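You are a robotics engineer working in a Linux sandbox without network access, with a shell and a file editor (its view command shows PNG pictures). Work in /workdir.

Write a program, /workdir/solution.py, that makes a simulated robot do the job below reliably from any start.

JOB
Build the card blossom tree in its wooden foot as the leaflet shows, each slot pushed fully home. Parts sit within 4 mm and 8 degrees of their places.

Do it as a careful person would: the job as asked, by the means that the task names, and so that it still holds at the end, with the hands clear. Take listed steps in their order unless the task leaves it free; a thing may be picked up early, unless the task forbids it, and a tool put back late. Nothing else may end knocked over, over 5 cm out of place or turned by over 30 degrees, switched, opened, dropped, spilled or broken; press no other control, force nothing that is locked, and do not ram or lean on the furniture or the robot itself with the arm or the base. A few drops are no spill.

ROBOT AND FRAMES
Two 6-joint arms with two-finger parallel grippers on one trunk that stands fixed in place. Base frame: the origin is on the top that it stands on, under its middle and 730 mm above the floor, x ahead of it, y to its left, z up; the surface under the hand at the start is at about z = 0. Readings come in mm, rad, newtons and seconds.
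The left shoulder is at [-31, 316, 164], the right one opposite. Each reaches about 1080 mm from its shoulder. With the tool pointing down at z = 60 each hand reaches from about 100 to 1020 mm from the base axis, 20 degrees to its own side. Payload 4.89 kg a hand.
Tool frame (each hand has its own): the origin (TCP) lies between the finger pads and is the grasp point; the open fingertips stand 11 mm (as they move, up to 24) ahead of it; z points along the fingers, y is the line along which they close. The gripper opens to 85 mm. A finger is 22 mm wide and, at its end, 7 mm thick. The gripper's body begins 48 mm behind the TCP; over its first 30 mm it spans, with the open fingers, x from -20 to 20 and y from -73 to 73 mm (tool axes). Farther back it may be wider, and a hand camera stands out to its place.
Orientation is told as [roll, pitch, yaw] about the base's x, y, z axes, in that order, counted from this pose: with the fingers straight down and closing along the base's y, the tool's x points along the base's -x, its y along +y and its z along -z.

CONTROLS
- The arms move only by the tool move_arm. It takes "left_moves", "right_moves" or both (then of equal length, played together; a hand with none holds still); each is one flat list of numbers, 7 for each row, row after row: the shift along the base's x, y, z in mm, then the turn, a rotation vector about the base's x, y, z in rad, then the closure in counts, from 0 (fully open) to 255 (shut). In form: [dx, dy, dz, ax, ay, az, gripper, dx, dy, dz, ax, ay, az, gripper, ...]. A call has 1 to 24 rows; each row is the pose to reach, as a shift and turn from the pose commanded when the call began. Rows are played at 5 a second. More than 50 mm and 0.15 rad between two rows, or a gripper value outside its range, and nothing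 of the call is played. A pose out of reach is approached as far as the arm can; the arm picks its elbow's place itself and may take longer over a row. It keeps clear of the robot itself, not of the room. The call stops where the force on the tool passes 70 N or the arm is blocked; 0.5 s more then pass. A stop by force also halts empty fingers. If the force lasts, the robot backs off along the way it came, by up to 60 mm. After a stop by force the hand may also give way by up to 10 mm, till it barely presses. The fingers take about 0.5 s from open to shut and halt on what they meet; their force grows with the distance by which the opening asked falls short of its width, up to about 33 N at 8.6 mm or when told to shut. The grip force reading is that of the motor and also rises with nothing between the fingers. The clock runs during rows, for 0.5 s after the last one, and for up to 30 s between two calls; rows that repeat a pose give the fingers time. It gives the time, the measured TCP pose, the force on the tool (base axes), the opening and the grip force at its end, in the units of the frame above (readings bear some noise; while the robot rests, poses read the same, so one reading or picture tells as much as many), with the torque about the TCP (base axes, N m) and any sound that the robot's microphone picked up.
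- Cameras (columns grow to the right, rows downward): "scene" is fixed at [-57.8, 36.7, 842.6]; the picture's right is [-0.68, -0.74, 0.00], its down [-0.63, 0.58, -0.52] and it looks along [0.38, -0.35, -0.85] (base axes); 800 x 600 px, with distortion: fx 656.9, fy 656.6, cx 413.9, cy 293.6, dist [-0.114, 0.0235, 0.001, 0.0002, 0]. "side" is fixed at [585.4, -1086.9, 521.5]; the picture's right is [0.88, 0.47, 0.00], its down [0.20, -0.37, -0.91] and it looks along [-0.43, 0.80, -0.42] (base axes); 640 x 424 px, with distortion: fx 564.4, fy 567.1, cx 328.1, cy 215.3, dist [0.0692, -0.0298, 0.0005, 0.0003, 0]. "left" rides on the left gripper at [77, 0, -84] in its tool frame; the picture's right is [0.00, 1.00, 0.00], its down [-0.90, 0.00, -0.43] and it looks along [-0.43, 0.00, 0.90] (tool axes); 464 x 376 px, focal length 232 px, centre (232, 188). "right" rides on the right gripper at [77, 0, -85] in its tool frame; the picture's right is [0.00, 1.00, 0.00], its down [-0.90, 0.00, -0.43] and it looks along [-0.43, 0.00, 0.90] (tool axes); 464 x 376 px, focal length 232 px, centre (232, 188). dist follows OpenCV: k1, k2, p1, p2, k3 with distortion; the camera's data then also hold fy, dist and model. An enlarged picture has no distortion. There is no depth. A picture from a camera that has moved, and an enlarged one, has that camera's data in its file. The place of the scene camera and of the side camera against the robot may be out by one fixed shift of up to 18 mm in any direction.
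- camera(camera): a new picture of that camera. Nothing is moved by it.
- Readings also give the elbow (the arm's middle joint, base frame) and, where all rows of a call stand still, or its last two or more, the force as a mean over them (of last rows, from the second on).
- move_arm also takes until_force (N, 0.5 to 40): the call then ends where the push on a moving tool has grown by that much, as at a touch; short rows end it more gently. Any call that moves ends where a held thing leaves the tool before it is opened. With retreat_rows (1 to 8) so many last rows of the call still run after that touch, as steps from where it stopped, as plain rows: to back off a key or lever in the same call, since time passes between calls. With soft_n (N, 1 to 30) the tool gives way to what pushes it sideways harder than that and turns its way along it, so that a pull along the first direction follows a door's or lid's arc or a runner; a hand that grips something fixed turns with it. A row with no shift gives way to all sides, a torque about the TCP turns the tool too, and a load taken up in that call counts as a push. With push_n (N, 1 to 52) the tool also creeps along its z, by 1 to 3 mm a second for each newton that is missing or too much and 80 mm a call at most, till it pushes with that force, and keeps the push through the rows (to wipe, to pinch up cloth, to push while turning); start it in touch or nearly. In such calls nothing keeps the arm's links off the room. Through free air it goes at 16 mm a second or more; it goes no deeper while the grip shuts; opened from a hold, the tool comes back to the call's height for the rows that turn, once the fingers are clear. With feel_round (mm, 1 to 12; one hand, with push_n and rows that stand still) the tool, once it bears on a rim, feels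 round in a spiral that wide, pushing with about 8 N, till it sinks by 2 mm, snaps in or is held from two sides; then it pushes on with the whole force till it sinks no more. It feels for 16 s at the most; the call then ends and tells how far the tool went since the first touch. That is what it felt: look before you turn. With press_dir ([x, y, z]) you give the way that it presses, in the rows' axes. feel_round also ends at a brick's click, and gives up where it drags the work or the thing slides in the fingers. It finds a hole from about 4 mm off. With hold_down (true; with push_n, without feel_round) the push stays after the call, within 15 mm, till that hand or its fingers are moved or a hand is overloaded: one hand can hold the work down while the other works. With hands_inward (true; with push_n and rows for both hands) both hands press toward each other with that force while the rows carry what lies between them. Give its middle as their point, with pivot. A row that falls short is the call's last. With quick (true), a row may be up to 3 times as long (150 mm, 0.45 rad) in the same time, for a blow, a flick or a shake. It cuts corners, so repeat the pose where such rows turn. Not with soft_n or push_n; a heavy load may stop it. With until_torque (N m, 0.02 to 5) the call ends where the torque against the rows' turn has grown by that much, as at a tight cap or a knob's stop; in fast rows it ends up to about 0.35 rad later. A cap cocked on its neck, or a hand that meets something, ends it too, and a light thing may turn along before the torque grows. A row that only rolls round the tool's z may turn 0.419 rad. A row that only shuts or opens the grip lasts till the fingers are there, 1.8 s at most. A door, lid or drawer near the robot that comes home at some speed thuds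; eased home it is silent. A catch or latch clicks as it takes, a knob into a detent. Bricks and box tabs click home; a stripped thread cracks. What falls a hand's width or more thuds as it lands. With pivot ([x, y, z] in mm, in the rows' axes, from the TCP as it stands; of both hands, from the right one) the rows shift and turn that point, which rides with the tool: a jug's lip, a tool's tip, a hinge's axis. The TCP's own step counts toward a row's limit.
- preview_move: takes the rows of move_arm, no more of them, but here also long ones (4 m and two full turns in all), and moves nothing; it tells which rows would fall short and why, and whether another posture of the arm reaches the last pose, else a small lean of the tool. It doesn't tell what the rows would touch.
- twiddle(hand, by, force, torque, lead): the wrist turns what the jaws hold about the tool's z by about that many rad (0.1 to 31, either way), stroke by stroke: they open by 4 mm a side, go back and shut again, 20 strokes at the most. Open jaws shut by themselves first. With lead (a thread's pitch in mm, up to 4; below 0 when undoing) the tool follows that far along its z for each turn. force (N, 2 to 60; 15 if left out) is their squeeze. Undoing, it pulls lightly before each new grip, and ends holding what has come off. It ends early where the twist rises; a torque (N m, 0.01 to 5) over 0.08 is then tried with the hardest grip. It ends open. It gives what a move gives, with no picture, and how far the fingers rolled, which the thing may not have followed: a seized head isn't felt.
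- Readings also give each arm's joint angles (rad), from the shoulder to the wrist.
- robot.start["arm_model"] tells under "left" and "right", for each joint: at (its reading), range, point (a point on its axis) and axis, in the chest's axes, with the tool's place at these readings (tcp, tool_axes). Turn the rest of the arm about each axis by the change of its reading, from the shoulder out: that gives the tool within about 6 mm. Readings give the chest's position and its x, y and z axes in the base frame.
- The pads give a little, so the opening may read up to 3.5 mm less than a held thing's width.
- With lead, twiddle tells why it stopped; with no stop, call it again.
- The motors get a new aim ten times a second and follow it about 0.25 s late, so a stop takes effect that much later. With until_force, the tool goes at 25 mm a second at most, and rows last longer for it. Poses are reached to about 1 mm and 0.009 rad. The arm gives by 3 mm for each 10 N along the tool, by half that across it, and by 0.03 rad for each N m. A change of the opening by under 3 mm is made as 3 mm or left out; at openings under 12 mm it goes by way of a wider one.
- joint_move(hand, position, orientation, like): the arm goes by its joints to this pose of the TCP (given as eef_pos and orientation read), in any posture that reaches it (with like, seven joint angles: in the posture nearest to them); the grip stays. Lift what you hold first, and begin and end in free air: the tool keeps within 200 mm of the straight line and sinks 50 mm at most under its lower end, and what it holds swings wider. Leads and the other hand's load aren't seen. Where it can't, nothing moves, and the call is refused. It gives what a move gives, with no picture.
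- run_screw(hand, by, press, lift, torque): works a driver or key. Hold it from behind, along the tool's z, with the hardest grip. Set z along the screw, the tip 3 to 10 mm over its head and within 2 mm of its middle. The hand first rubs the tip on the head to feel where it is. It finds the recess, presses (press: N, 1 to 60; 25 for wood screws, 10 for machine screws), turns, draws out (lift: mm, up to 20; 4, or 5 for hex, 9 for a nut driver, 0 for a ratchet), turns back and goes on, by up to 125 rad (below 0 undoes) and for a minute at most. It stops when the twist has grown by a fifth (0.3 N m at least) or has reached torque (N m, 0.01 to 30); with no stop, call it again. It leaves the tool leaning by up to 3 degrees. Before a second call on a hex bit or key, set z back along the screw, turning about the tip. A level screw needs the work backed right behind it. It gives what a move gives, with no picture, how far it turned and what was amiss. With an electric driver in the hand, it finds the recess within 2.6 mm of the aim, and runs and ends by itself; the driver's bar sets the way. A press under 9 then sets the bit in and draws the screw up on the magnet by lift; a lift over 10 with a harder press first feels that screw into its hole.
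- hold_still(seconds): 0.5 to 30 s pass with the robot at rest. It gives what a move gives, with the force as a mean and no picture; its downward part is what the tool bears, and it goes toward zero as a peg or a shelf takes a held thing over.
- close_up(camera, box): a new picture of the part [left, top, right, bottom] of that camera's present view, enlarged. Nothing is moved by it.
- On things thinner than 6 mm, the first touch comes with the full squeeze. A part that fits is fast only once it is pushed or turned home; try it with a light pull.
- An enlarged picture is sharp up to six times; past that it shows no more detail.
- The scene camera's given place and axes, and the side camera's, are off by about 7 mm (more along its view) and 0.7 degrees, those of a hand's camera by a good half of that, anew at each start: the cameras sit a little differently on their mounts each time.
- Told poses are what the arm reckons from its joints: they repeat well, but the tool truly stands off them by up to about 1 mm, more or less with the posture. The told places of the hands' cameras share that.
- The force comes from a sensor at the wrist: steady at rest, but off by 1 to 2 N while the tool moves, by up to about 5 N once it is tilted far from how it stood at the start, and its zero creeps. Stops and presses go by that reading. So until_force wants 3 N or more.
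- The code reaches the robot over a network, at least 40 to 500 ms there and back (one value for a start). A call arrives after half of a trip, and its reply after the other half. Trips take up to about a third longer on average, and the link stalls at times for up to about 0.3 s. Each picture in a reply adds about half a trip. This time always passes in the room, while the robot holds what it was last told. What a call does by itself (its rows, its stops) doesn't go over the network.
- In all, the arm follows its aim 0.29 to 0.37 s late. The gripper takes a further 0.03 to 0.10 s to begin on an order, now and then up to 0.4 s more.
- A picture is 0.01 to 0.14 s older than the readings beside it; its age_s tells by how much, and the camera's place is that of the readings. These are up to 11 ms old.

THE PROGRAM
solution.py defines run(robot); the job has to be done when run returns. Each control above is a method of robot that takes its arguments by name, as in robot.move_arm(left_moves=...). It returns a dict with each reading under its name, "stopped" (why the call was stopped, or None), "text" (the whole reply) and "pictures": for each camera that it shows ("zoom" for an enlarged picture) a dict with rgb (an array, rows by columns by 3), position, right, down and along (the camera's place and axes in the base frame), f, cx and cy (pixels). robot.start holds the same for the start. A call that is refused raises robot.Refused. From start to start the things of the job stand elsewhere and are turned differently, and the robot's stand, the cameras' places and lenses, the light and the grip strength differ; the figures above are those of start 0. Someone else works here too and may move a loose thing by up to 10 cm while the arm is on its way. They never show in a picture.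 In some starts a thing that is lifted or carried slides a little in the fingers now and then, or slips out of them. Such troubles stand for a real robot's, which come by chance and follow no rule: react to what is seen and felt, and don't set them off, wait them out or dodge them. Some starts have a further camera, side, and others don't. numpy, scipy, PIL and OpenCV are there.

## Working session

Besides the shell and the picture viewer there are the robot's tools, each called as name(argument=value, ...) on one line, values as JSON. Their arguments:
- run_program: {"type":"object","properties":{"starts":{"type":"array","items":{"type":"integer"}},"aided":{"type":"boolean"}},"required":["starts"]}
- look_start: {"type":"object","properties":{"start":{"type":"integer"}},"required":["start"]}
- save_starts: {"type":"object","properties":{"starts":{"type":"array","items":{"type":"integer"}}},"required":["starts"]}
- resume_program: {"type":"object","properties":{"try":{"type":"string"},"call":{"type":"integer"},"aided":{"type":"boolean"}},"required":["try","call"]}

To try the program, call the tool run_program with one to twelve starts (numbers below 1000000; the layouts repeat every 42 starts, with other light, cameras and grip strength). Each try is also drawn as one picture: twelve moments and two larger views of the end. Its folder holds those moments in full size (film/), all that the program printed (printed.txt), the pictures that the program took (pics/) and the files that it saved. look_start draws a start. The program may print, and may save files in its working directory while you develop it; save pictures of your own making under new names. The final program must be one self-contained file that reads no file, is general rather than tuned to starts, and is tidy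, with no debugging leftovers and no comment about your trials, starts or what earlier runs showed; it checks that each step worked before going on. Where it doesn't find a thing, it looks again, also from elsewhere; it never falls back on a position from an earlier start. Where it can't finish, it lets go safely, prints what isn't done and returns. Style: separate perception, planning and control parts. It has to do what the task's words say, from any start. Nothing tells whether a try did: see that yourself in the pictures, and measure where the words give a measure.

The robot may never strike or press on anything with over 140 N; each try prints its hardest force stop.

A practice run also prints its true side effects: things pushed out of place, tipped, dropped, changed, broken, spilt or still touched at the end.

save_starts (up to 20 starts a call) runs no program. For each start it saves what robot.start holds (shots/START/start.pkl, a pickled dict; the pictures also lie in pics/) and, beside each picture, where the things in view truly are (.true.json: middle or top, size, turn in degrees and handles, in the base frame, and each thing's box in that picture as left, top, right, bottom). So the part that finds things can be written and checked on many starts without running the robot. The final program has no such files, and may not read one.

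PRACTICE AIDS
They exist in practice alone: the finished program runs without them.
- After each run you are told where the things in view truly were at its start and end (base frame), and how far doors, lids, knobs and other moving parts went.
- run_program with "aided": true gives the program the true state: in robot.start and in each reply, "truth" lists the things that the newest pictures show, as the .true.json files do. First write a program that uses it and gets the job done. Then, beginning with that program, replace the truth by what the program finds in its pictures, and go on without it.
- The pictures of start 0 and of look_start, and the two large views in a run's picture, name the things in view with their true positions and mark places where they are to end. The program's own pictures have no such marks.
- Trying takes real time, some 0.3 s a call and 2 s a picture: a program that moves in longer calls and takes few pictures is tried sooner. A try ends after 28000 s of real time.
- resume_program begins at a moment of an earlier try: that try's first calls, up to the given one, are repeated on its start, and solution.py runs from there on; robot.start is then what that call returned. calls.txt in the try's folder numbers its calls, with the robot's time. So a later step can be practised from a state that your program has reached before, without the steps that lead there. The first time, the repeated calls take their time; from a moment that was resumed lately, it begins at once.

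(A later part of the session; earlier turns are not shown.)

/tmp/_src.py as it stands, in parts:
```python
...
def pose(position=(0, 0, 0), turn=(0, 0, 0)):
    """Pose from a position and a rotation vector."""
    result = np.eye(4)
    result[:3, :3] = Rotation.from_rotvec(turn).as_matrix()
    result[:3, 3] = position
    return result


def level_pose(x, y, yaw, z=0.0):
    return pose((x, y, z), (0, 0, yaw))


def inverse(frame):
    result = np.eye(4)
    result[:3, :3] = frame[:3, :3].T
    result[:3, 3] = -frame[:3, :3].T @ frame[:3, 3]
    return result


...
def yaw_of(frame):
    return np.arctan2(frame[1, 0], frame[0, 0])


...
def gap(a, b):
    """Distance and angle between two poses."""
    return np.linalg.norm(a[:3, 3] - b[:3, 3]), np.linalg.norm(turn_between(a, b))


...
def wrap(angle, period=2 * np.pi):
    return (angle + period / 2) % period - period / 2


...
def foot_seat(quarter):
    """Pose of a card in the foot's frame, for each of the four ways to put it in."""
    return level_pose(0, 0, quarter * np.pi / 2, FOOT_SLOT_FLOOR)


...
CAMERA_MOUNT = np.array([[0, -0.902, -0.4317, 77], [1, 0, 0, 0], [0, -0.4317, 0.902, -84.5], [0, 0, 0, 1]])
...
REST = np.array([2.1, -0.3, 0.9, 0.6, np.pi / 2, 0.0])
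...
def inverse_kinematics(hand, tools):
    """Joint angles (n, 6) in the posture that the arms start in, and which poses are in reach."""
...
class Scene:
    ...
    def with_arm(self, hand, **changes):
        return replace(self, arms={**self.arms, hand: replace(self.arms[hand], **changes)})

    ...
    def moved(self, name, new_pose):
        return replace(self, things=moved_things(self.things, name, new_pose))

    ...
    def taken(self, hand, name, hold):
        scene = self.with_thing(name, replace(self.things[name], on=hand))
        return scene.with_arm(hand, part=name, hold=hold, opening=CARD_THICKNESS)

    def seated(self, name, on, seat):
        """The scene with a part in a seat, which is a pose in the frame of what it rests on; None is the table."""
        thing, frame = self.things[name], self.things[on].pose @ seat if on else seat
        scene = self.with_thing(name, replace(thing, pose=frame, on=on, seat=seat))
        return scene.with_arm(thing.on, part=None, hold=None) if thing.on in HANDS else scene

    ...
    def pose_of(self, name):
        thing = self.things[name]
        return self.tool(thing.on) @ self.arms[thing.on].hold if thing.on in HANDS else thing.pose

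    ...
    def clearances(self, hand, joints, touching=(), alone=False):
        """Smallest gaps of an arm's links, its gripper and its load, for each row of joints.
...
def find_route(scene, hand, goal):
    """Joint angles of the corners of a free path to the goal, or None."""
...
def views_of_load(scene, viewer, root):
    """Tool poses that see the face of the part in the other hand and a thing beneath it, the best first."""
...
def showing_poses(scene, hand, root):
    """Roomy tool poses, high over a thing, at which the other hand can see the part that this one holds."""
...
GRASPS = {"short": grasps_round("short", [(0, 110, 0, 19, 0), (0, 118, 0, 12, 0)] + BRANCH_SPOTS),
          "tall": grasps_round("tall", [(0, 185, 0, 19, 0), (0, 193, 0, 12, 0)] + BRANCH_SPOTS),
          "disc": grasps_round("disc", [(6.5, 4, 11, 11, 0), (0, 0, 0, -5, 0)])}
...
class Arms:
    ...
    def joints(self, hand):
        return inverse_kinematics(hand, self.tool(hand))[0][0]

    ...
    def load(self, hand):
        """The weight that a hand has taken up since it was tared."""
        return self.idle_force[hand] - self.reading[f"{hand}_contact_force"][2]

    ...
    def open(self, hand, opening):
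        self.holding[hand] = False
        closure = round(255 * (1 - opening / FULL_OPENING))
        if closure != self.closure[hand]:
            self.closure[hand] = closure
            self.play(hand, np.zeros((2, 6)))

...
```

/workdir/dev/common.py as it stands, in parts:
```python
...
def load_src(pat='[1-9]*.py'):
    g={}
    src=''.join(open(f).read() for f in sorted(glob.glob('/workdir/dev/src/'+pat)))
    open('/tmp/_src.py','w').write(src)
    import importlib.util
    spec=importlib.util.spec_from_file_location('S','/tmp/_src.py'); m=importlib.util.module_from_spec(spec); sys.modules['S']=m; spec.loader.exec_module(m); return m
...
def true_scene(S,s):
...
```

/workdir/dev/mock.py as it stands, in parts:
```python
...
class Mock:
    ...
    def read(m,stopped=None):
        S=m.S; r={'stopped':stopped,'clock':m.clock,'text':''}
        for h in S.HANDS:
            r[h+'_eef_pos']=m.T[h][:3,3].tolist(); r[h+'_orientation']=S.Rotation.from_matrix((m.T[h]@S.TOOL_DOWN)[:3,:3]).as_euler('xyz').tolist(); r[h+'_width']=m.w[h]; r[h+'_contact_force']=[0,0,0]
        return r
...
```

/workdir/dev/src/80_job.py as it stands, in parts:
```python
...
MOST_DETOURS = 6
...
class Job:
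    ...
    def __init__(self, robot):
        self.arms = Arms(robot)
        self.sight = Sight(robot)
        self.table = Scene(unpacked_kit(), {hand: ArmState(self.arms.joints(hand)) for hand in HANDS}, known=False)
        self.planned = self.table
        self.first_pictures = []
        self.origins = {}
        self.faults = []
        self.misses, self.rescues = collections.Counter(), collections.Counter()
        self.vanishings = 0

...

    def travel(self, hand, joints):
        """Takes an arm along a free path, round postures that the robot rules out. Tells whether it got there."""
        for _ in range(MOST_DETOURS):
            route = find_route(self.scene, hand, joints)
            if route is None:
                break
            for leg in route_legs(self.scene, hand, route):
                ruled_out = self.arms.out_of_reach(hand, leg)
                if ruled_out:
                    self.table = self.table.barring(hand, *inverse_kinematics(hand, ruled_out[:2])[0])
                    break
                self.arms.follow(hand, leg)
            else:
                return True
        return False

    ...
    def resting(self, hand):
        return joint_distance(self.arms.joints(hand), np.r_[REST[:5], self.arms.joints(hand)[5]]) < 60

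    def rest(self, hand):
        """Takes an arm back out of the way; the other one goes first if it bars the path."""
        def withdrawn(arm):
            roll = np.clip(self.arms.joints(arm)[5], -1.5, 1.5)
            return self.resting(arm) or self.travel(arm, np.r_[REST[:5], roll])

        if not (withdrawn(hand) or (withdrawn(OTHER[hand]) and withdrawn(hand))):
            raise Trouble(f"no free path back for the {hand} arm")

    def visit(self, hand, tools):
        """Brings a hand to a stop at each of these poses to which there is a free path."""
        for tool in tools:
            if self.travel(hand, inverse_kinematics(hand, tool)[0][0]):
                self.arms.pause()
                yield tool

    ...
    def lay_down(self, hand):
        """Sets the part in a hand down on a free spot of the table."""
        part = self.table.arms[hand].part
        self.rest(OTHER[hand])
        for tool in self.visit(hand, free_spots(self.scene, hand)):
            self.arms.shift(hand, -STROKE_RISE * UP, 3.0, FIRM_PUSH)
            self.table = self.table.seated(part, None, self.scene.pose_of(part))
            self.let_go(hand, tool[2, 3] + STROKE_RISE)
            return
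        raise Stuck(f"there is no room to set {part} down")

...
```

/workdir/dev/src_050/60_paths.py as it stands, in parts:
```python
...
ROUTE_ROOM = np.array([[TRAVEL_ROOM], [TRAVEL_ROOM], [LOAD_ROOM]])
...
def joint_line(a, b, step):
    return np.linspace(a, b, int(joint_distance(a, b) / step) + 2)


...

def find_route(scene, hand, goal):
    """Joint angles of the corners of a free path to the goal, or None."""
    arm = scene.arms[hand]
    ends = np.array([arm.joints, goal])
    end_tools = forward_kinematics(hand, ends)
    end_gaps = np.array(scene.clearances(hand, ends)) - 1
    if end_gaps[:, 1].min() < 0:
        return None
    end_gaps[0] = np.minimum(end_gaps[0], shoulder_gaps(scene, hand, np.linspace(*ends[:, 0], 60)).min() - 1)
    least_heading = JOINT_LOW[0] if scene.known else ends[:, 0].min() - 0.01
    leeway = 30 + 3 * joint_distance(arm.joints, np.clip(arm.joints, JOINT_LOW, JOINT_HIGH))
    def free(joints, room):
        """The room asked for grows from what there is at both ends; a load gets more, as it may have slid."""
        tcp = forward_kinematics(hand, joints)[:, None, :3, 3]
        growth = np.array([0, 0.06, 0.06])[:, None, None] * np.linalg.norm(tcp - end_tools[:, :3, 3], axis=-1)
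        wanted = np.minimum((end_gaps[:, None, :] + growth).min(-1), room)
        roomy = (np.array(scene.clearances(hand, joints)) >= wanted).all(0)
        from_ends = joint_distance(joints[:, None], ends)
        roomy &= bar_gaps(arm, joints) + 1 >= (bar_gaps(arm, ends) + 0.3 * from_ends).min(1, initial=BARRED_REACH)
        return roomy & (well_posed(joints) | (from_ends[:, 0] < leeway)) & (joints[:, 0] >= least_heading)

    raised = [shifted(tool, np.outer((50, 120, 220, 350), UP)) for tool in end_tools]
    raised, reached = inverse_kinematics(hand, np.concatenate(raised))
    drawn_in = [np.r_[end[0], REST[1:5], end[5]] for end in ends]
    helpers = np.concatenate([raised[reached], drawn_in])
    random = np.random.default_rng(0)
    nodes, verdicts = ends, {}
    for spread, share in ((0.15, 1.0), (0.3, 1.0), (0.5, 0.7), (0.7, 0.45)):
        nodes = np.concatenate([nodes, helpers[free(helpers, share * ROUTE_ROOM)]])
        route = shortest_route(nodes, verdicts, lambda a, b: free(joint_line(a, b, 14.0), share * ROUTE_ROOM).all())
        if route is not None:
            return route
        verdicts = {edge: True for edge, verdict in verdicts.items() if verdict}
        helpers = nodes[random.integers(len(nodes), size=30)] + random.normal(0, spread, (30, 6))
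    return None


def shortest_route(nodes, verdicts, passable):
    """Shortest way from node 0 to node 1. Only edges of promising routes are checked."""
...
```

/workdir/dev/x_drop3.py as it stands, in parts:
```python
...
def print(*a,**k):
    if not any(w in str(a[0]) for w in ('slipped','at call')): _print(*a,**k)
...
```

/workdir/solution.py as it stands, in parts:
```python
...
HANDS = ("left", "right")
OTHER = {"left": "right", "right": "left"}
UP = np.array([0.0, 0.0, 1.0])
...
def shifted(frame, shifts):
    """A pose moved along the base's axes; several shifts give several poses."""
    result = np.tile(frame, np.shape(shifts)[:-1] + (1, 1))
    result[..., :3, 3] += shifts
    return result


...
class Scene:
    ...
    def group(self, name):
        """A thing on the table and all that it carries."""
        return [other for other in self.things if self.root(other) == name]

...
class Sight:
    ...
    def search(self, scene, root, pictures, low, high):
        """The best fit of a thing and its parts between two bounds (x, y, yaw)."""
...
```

```bash
cd /workdir && sed -n 1,200p dev/mock.py; sed -n 452,530p solution.py
```

```text
"""Kinematic stand-in for the robot with perfect sight: checks routes, row limits and clearances."""
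from common import *
import numpy as np, types
class Refused(Exception): pass
class Mock:
    Refused=Refused
    def __init__(m,S,s,change=None):
        m.S=S; m.sc,m.d=true_scene(S,s); m.T={h:m.sc.tool(h) for h in S.HANDS}; m.w={h:85. for h in S.HANDS}; m.clock=0; m.calls=0; m.pics=0; m.job=None; m.worst=np.full(3,99.); m.where=['']*3
        if change: m.sc=change(m.sc)
        m.start=m.read()
    def read(m,stopped=None):
        S=m.S; r={'stopped':stopped,'clock':m.clock,'text':''}
        for h in S.HANDS:
            r[h+'_eef_pos']=m.T[h][:3,3].tolist(); r[h+'_orientation']=S.Rotation.from_matrix((m.T[h]@S.TOOL_DOWN)[:3,:3]).as_euler('xyz').tolist(); r[h+'_width']=m.w[h]; r[h+'_contact_force']=[0,0,0]
        return r
    def preview_move(m,**k): m.calls+=1; m.clock+=.3; return {'text':'every row is in reach'}
    def hold_still(m,seconds): m.clock+=seconds+.5; m.calls+=1; return m.read()
    def move_arm(m,left_moves=None,right_moves=None,until_force=None):
        S=m.S; h='left' if left_moves else 'right'; rows=np.reshape(left_moves or right_moves,(-1,7)); m.calls+=1
        d=np.diff(np.r_[np.zeros((1,7)),rows],axis=0)
        if len(rows)>24 or np.linalg.norm(d[:,:3],axis=1).max()>50 or np.linalg.norm(d[:,3:6],axis=1).max()>0.15: raise Refused(f'row limit {np.linalg.norm(d[:,:3],axis=1).max()} {np.linalg.norm(d[:,3:6],axis=1).max()}')
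        T0=m.T[h]; Ts=[]
        for r in rows:
            T=S.pose(T0[:3,3]+r[:3],r[3:6]); T[:3,:3]=T[:3,:3]@T0[:3,:3]; Ts.append(T)
        q,ok=S.inverse_kinematics(h,Ts)
        by=[f.f_code.co_name for f,_ in __import__('traceback').walk_stack(None)][:6]
        if not ok.all() and m.calls>4: print('   ill-posed rows',h,q[~ok][0].round(2),by)
        if 'travel' in by:
            sc=m.job.scene
            if not sc.known: sc=S.replace(m.sc,arms=sc.arms)
            g=np.array(sc.clearances(h,q)).min(1)
            for i in range(3):
                if g[i]<m.worst[i]: m.worst[i]=g[i]; m.where[i]=h[0]+str(m.calls)
        m.T[h]=Ts[-1]; m.w[h]=max(85*(1-rows[-1,6]/255),2.5); m.clock+=len(rows)*0.2+0.7
        return m.read()
def perfect(S,m):
    class Sight:
        def __init__(s,r): s.calibrated=set()
        def picture(s,*a): m.pics+=1
        picture_of=picture
        def find_anywhere(s,scene,root,p): return scene.found_at(root,m.sc.things[root].pose) if not scene.known else scene
        def calibrate(s,scene,hand,p):
            s.calibrated.add(hand); print('calib',hand[0],len(p)); T=dict(scene.things)
            for r in S.RACKS:
                for i in range(S.RACKS[r]): n=f'disc {i+1} of {r}'; T[n]=S.replace(T[n],colour=m.sc.things[f'{r}.{i}'].colour)
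            return S.replace(scene,things=T)
        def glance(s,scene,hand): m.pics+=1; return scene
        def look(s,scene,hand,root): m.pics+=1; return types.SimpleNamespace(score=lambda g:0.7,things=scene.things,support=dict.fromkeys(scene.things,0.7))
        def held_pose(s,scene,v,part,root): return scene.pose_of(part)
        def badly_seated(s,scene,p): print('calib i',len(p)); return []
    S.Sight=Sight; S.Arms.push_down=lambda a,h,home,f: a.go_to_height(h,home,3.)
    if not hasattr(S,'_init'): S._init=S.Job.__init__
    def init(self,r): S._init(self,r); m.job=self
    S.Job.__init__=init
def go(S,s,change=None,tag=''):
    import io,contextlib,traceback
    m=Mock(S,s,change); perfect(S,m); t=time.time(); o=io.StringIO()
    with contextlib.redirect_stdout(o):
        try: S.run(m)
        except Exception as e: print('EXC',traceback.format_exc()[-500:])
    L=o.getvalue().strip().split('\n')
    print(s,tag,'calls',m.calls,'clock',round(m.clock),'real',round(time.time()-t),m.worst.round(),*[l[6:].replace(' ','') for l in L if l.startswith('calib')],[l[-110:] for l in L if not l.startswith('calib') and 'is built' not in l][:4] or '',flush=True)
if __name__=='__main__':
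    S=load_src()
    for s in map(int,sys.argv[1:]): go(S,s)


@dataclass(frozen=True)
class Thing:
    """A thing on the table, in a hand, or on another thing.

    seat is its due pose in the frame of what it rests on; on the table, that is its home.
    """
    kind: str
    pose: np.ndarray
    on: str = None
    colour: str = None
    seat: np.ndarray = None

    @property
    def shape(self):
        return SHAPES[self.kind]

    @property
    def fallen(self):
        return self.kind == "disc" and self.on is None

    @property
    def tilt(self):
        """The angle between the face of a card or disc and the table."""
        return np.arccos(min(abs(self.pose[2, 1]), 1))

    @property
    def lying(self):
        return self.fallen and self.tilt < 0.15


@dataclass(frozen=True)
class ArmState:
    """Joints and opening of an arm; what it holds, and that part's pose in the tool frame.

    barred lists joint angles at which the arm was stopped; plans keep away from them.
    """
    joints: np.ndarray
    opening: float = 85.0
    part: str = None
    hold: np.ndarray = None
    barred: tuple = ()


def moved_things(things, name, new_pose):
    """The things with one of them at a new pose; all that rests on it goes along."""
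    change = new_pose @ inverse(things[name].pose)
    things = {**things, name: replace(things[name], pose=new_pose)}
    for other in [other for other, thing in things.items() if thing.on == name]:
        things = moved_things(things, other, change @ things[other].pose)
    return things


def sphere_gaps(a, b):
    """For each sphere of a (n, m, 4), the gap to the nearest sphere of b ((n,) k, 4)."""
    centres = np.swapaxes(b[..., :3], -1, -2)
    squares = (a[..., :3] ** 2).sum(-1)[..., None] + (centres ** 2).sum(-2)[..., None, :] - 2 * a[..., :3] @ centres
    return (np.sqrt(np.maximum(squares, 0)) - b[..., None, :, 3]).min(-1) - a[..., 3]


def placed_spheres(tools, spheres):
    centres = spheres[:, :3] @ np.swapaxes(tools[:, :3, :3], 1, 2) + tools[:, None, :3, 3]
    return np.concatenate([centres, np.broadcast_to(spheres[:, 3:], centres.shape[:2] + (1,))], axis=-1)


@dataclass(frozen=True, eq=False)
class Scene:
    """Things by name, the state of both arms, and whether all things on the table have been found.

    least_room is the gap that plans leave to an arm's links, its gripper and its load.
    Changes give a new scene, so plans can look ahead.
    """
    things: dict
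    arms: dict
    known: bool = True
    least_room: tuple = (8.0, 2.0, 2.0)

    def with_thing(self, name, thing):
```

```bash
cd /workdir/dev && cat > t_back.py <<'E'
from common import *
import mock
S=load_src(); from S import *
def cam(f):
    j=json.load(open(f'/workdir/runs/050_start73/pics/{f}.json')); T=np.eye(4); T[:3,:3]=Rotation.from_matrix(np.array([j['right'],j['down'],j['along']]).T).as_matrix(); T[:3,3]=j['position']; return T@inverse(CAMERA_MOUNT)
L,R=cam('239_zoom'),cam('255_right')
sc,d=true_scene(S,31)
y0=yaw_of(sc.things['foot'].pose); yaw=np.radians(-21.8); yaw=y0+wrap(yaw-y0,np.pi/2)
sc=sc.moved('foot',level_pose(262,-333,yaw))
best=min(((gap(L,sc.things['foot'].pose@foot_seat(q)@g.tool)[1]*300+np.linalg.norm((L-sc.things['foot'].pose@foot_seat(q)@g.tool)[:2,3]),q,i) for q in range(4) for i,g in enumerate(GRASPS['tall'])))
print(best); q=best[1]; g=GRASPS['tall'][best[2]]
sc=sc.seated('short','foot',foot_seat((q+1)%4)).taken('left','tall',inverse(g.tool))
sc=sc.with_arm('left',joints=inverse_kinematics('left',L)[0][0],opening=3.).with_arm('right',joints=REST,opening=17.)
print('left',L[:3,3].round(),'right',R[:3,3].round(),inverse_kinematics('right',R)[0][0].round(2))
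print('views here',len(views_of_load(sc,'right','foot')))
jr=inverse_kinematics('right',R)[0][0]
for T in itertools.islice(showing_poses(sc,'left','foot'),3):
    s=sc.with_arm('left',joints=inverse_kinematics('left',T)[0][0])
    V=views_of_load(s,'right','foot')[:4]
    print('show',T[:3,3].round(),s.pose_of('tall')[:3,3].round(),[round(gap(v,R)[0]) for v in V])
    t=time.time(); r=find_route(s,'right',jr); print(' there',None if r is None else r.round(2),time.time()-t)
    s2=s.with_arm('right',joints=jr); goal=np.r_[REST[:5],np.clip(jr[5],-1.5,1.5)]
    print(' gaps',np.array(s2.clearances('right',np.array([jr,goal,REST]))).round().tolist())
    t=time.time(); r=find_route(s2,'right',goal); print(' back',None if r is None else r.round(2),time.time()-t)
    goal=np.r_[REST[:5],np.clip(s2.arms['left'].joints[5],-1.5,1.5)]
    r=find_route(s2,'left',goal); print(' left back',None if r is None else r.round(2),np.array(s2.clearances('left',np.array([s2.arms['left'].joints,goal]))).round().tolist())
E
timeout 100 python t_back.py
```

```text
(np.float64(4.368923298817818), 2, 91)
left [ 161. -292.  307.] right [ 295. -278.  447.] [ 0.31 -0.29  1.53  0.9   1.87  2.46]
views here 2
show [ 161. -292.  416.] [ 262. -333.  300.] [1, 23]
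 there [[ 2.1  -0.3   0.9   0.6   1.57  0.  ]
 [ 2.12 -0.31  0.93  0.7   1.46  0.21]
 [ 0.31 -0.29  0.68  0.85  1.71  2.62]
 [ 0.31 -0.29  1.53  0.9   1.87  2.46]] 2.4696476459503174
 gaps [[20.0, 60.0, 60.0], [39.0, 54.0, 54.0], [60.0, 60.0, 60.0]]
 back None 9.41014814376831
 left back None [[38.0, 60.0], [20.0, 54.0], [40.0, 60.0]]
show [ 161. -162.  416.] [ 262. -203.  300.] [202, 127, 115, 154]
 there [[ 2.1  -0.3   0.9   0.6   1.57  0.  ]
 [ 0.16 -0.46  0.94  0.65  1.77  2.46]
 [ 0.31 -0.29  1.53  0.9   1.87  2.46]] 2.7925591468811035
 gaps [[55.0, 60.0, 60.0], [5.0, 54.0, 54.0], [60.0, 60.0, 60.0]]
 back [[ 0.31 -0.29  1.53  0.9   1.87  2.46]
 [ 0.21 -0.38  0.85  0.66  1.73  2.44]
 [ 2.1  -0.3   0.9   0.6   1.57  1.5 ]] 2.9764034748077393
 left back [[ 1.34  0.08  1.48  1.88  1.99  0.89]
 [ 1.23 -0.26  1.05  0.62  1.48  0.69]
 [ 2.1  -0.3   0.9   0.6   1.57  0.89]] [[54.0, 60.0], [33.0, 54.0], [5.0, 60.0]]
show [ 161. -292.  496.] [ 262. -333.  380.] [48]
 there None 9.814393281936646
 gaps [[7.0, 56.0, 56.0], [39.0, 54.0, 54.0], [60.0, 60.0, 60.0]]
 back None 12.269572257995605
 left back None [[12.0, 60.0], [7.0, 54.0], [25.0, 60.0]]
```

View /workdir/runs/050_start73/pics/255_right.png

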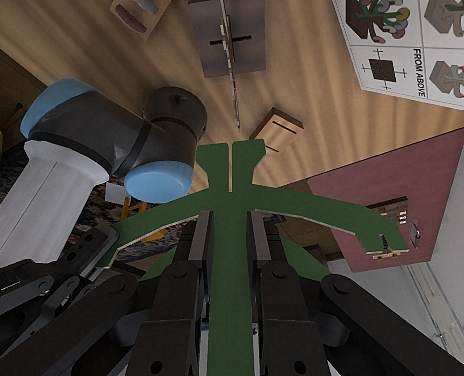

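```bash
cd /workdir/dev && python - <<'E'
def sub(f,a,b):
    s=open(f).read(); assert s.count(a)==1,(f,a,s.count(a)); open(f,'w').write(s.replace(a,b))
P='src/60_paths.py'; J='src/80_job.py'
sub(P,'''def find_route(scene, hand, goal):
    """Joint angles of the corners of a free path to the goal, or None."""
''','''def find_route(scene, hand, goal, trail=()):
    """Joint angles of the corners of a free path to the goal, or None.

    trail lists corners that the arm has come by. As a last resort, the path leads back through them.
    """
''')
sub(P,'''    raised = [shifted(tool, np.outer((50, 120, 220, 350), UP)) for tool in end_tools]
''','''    def passable(share):
        return lambda a, b: free(joint_line(a, b, 14.0), share * ROUTE_ROOM).all()

    raised = [shifted(tool, np.outer((50, 120, 220, 350), UP)) for tool in end_tools]
''')
sub(P,'''shortest_route(nodes, verdicts, lambda a, b: free(joint_line(a, b, 14.0), share * ROUTE_ROOM).all())''','''shortest_route(nodes, verdicts, passable(share))''')
sub(P,'''random.normal(0, spread, (30, 6))
    return None
''','''random.normal(0, spread, (30, 6))
    return shortest_route(np.array([*ends, *drawn_in, *trail]), {}, passable(0.35)) if trail else None
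''')
sub(J,'''        self.origins = {}
''','''        self.trails = {hand: collections.deque(maxlen=TRAIL_LENGTH) for hand in HANDS}
        self.origins = {}
''')
sub(J,'''    def travel(self, hand, joints):''','''    def travel(self, hand, joints, trail=()):''')
sub(J,'''            route = find_route(self.scene, hand, joints)
            if route is None:
                break
''','''            route = find_route(self.scene, hand, joints, trail)
            if route is None:
                break
            self.trails[hand].extend(route[:-1])
''')
sub(J,'''    def rest(self, hand):
        """Takes an arm back out of the way; the other one goes first if it bars the path."""
        def withdrawn(arm):
            roll = np.clip(self.arms.joints(arm)[5], -1.5, 1.5)
            return self.resting(arm) or self.travel(arm, np.r_[REST[:5], roll])

        if not (withdrawn(hand) or (withdrawn(OTHER[hand]) and withdrawn(hand))):
''','''    def withdraw(self, hand):
        """Takes an arm back out of the way, if need be by the way that it came. Tells whether it got there."""
        roll = np.clip(self.arms.joints(hand)[5], -1.5, 1.5)
        return self.resting(hand) or self.travel(hand, np.r_[REST[:5], roll], self.trails[hand])

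    def rest(self, hand):
        """Withdraws an arm; the other one goes first if it bars the path."""
        if not (self.withdraw(hand) or (self.withdraw(OTHER[hand]) and self.withdraw(hand))):
''')
sub(J,'''        part = self.table.arms[hand].part
        self.rest(OTHER[hand])
        for tool in self.visit(hand, free_spots''','''        part = self.table.arms[hand].part
        self.withdraw(OTHER[hand])
        for tool in self.visit(hand, free_spots''')
import re
s=open(J).read(); m=re.search(r'^MOST_DETOURS.*\n',s,re.M); print(m.group(0)); open(J,'w').write(s[:m.end()]+'TRAIL_LENGTH = 14\n'+s[m.end():])
s=open('t_back.py').read()
s=s.replace("print(' there',","trail=list(r[:-1]) if r is not None else []; print(' there',").replace("r=find_route(s2,'right',goal)","r=find_route(s2,'right',goal,trail)").replace("'foot'),3)","'foot'),1)")
open('t_back.py','w').write(s)
E
(timeout 100 python t_back.py &  for s in 31 5 20; do timeout 150 python mock.py $s & done; wait); ./build.sh; python lint.py; diff ../solution.py final_050.py
```

```text
MOST_DETOURS = 6

(np.float64(4.368923298817818), 2, 91)
left [ 161. -292.  307.] right [ 295. -278.  447.] [ 0.31 -0.29  1.53  0.9   1.87  2.46]
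views here 2
show [ 161. -292.  416.] [ 262. -333.  300.] [1, 23]
 there [[ 2.1  -0.3   0.9   0.6   1.57  0.  ]
 [ 2.12 -0.31  0.93  0.7   1.46  0.21]
 [ 0.31 -0.29  0.68  0.85  1.71  2.62]
 [ 0.31 -0.29  1.53  0.9   1.87  2.46]] 5.226626873016357
 gaps [[20.0, 60.0, 60.0], [39.0, 54.0, 54.0], [60.0, 60.0, 60.0]]
 back [[ 0.31 -0.29  1.53  0.9   1.87  2.46]
 [ 0.31 -0.29  0.68  0.85  1.71  2.62]
 [ 2.1  -0.3   0.9   0.6   1.57  1.5 ]] 21.253867387771606
 left back None [[38.0, 60.0], [20.0, 54.0], [40.0, 60.0]]
5  calls 387 clock 630 real 56 [22. 19. 47.] l14 r6 i4 
20  calls 381 clock 648 real 71 [11. 15. 42.] l11 r6 i3 
unused []
undefined set()
2852 lines; long: []
1240,1244c1240,1241
< def find_route(scene, hand, goal, trail=()):
<     """Joint angles of the corners of a free path to the goal, or None.
< 
<     trail lists corners that the arm has come by. As a last resort, the path leads back through them.
<     """
---
> def find_route(scene, hand, goal):
>     """Joint angles of the corners of a free path to the goal, or None."""
1265,1267d1261
<     def passable(share):
<         return lambda a, b: free(joint_line(a, b, 14.0), share * ROUTE_ROOM).all()
< 
1276c1270
<         route = shortest_route(nodes, verdicts, passable(share))
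---
>         route = shortest_route(nodes, verdicts, lambda a, b: free(joint_line(a, b, 14.0), share * ROUTE_ROOM).all())
1281c1275
<     return shortest_route(np.array([*ends, *drawn_in, *trail]), {}, passable(0.35)) if trail else None
---
>     return None
2273d2266
< TRAIL_LENGTH = 14
2328d2320
<         self.trails = {hand: collections.deque(maxlen=TRAIL_LENGTH) for hand in HANDS}
2345c2337
<     def travel(self, hand, joints, trail=()):
---
>     def travel(self, hand, joints):
2348c2340
<             route = find_route(self.scene, hand, joints, trail)
---
>             route = find_route(self.scene, hand, joints)
2351d2342
<             self.trails[hand].extend(route[:-1])
2374,2378d2364
<     def withdraw(self, hand):
<         """Takes an arm back out of the way, if need be by the way that it came. Tells whether it got there."""
<         roll = np.clip(self.arms.joints(hand)[5], -1.5, 1.5)
<         return self.resting(hand) or self.travel(hand, np.r_[REST[:5], roll], self.trails[hand])
< 
2380,2381c2366,2371
<         """Withdraws an arm; the other one goes first if it bars the path."""
<         if not (self.withdraw(hand) or (self.withdraw(OTHER[hand]) and self.withdraw(hand))):
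---
>         """Takes an arm back out of the way; the other one goes first if it bars the path."""
>         def withdrawn(arm):
>             roll = np.clip(self.arms.joints(arm)[5], -1.5, 1.5)
>             return self.resting(arm) or self.travel(arm, np.r_[REST[:5], roll])
> 
>         if not (withdrawn(hand) or (withdrawn(OTHER[hand]) and withdrawn(hand))):
2693c2683
<         self.withdraw(OTHER[hand])
---
>         self.rest(OTHER[hand])
```

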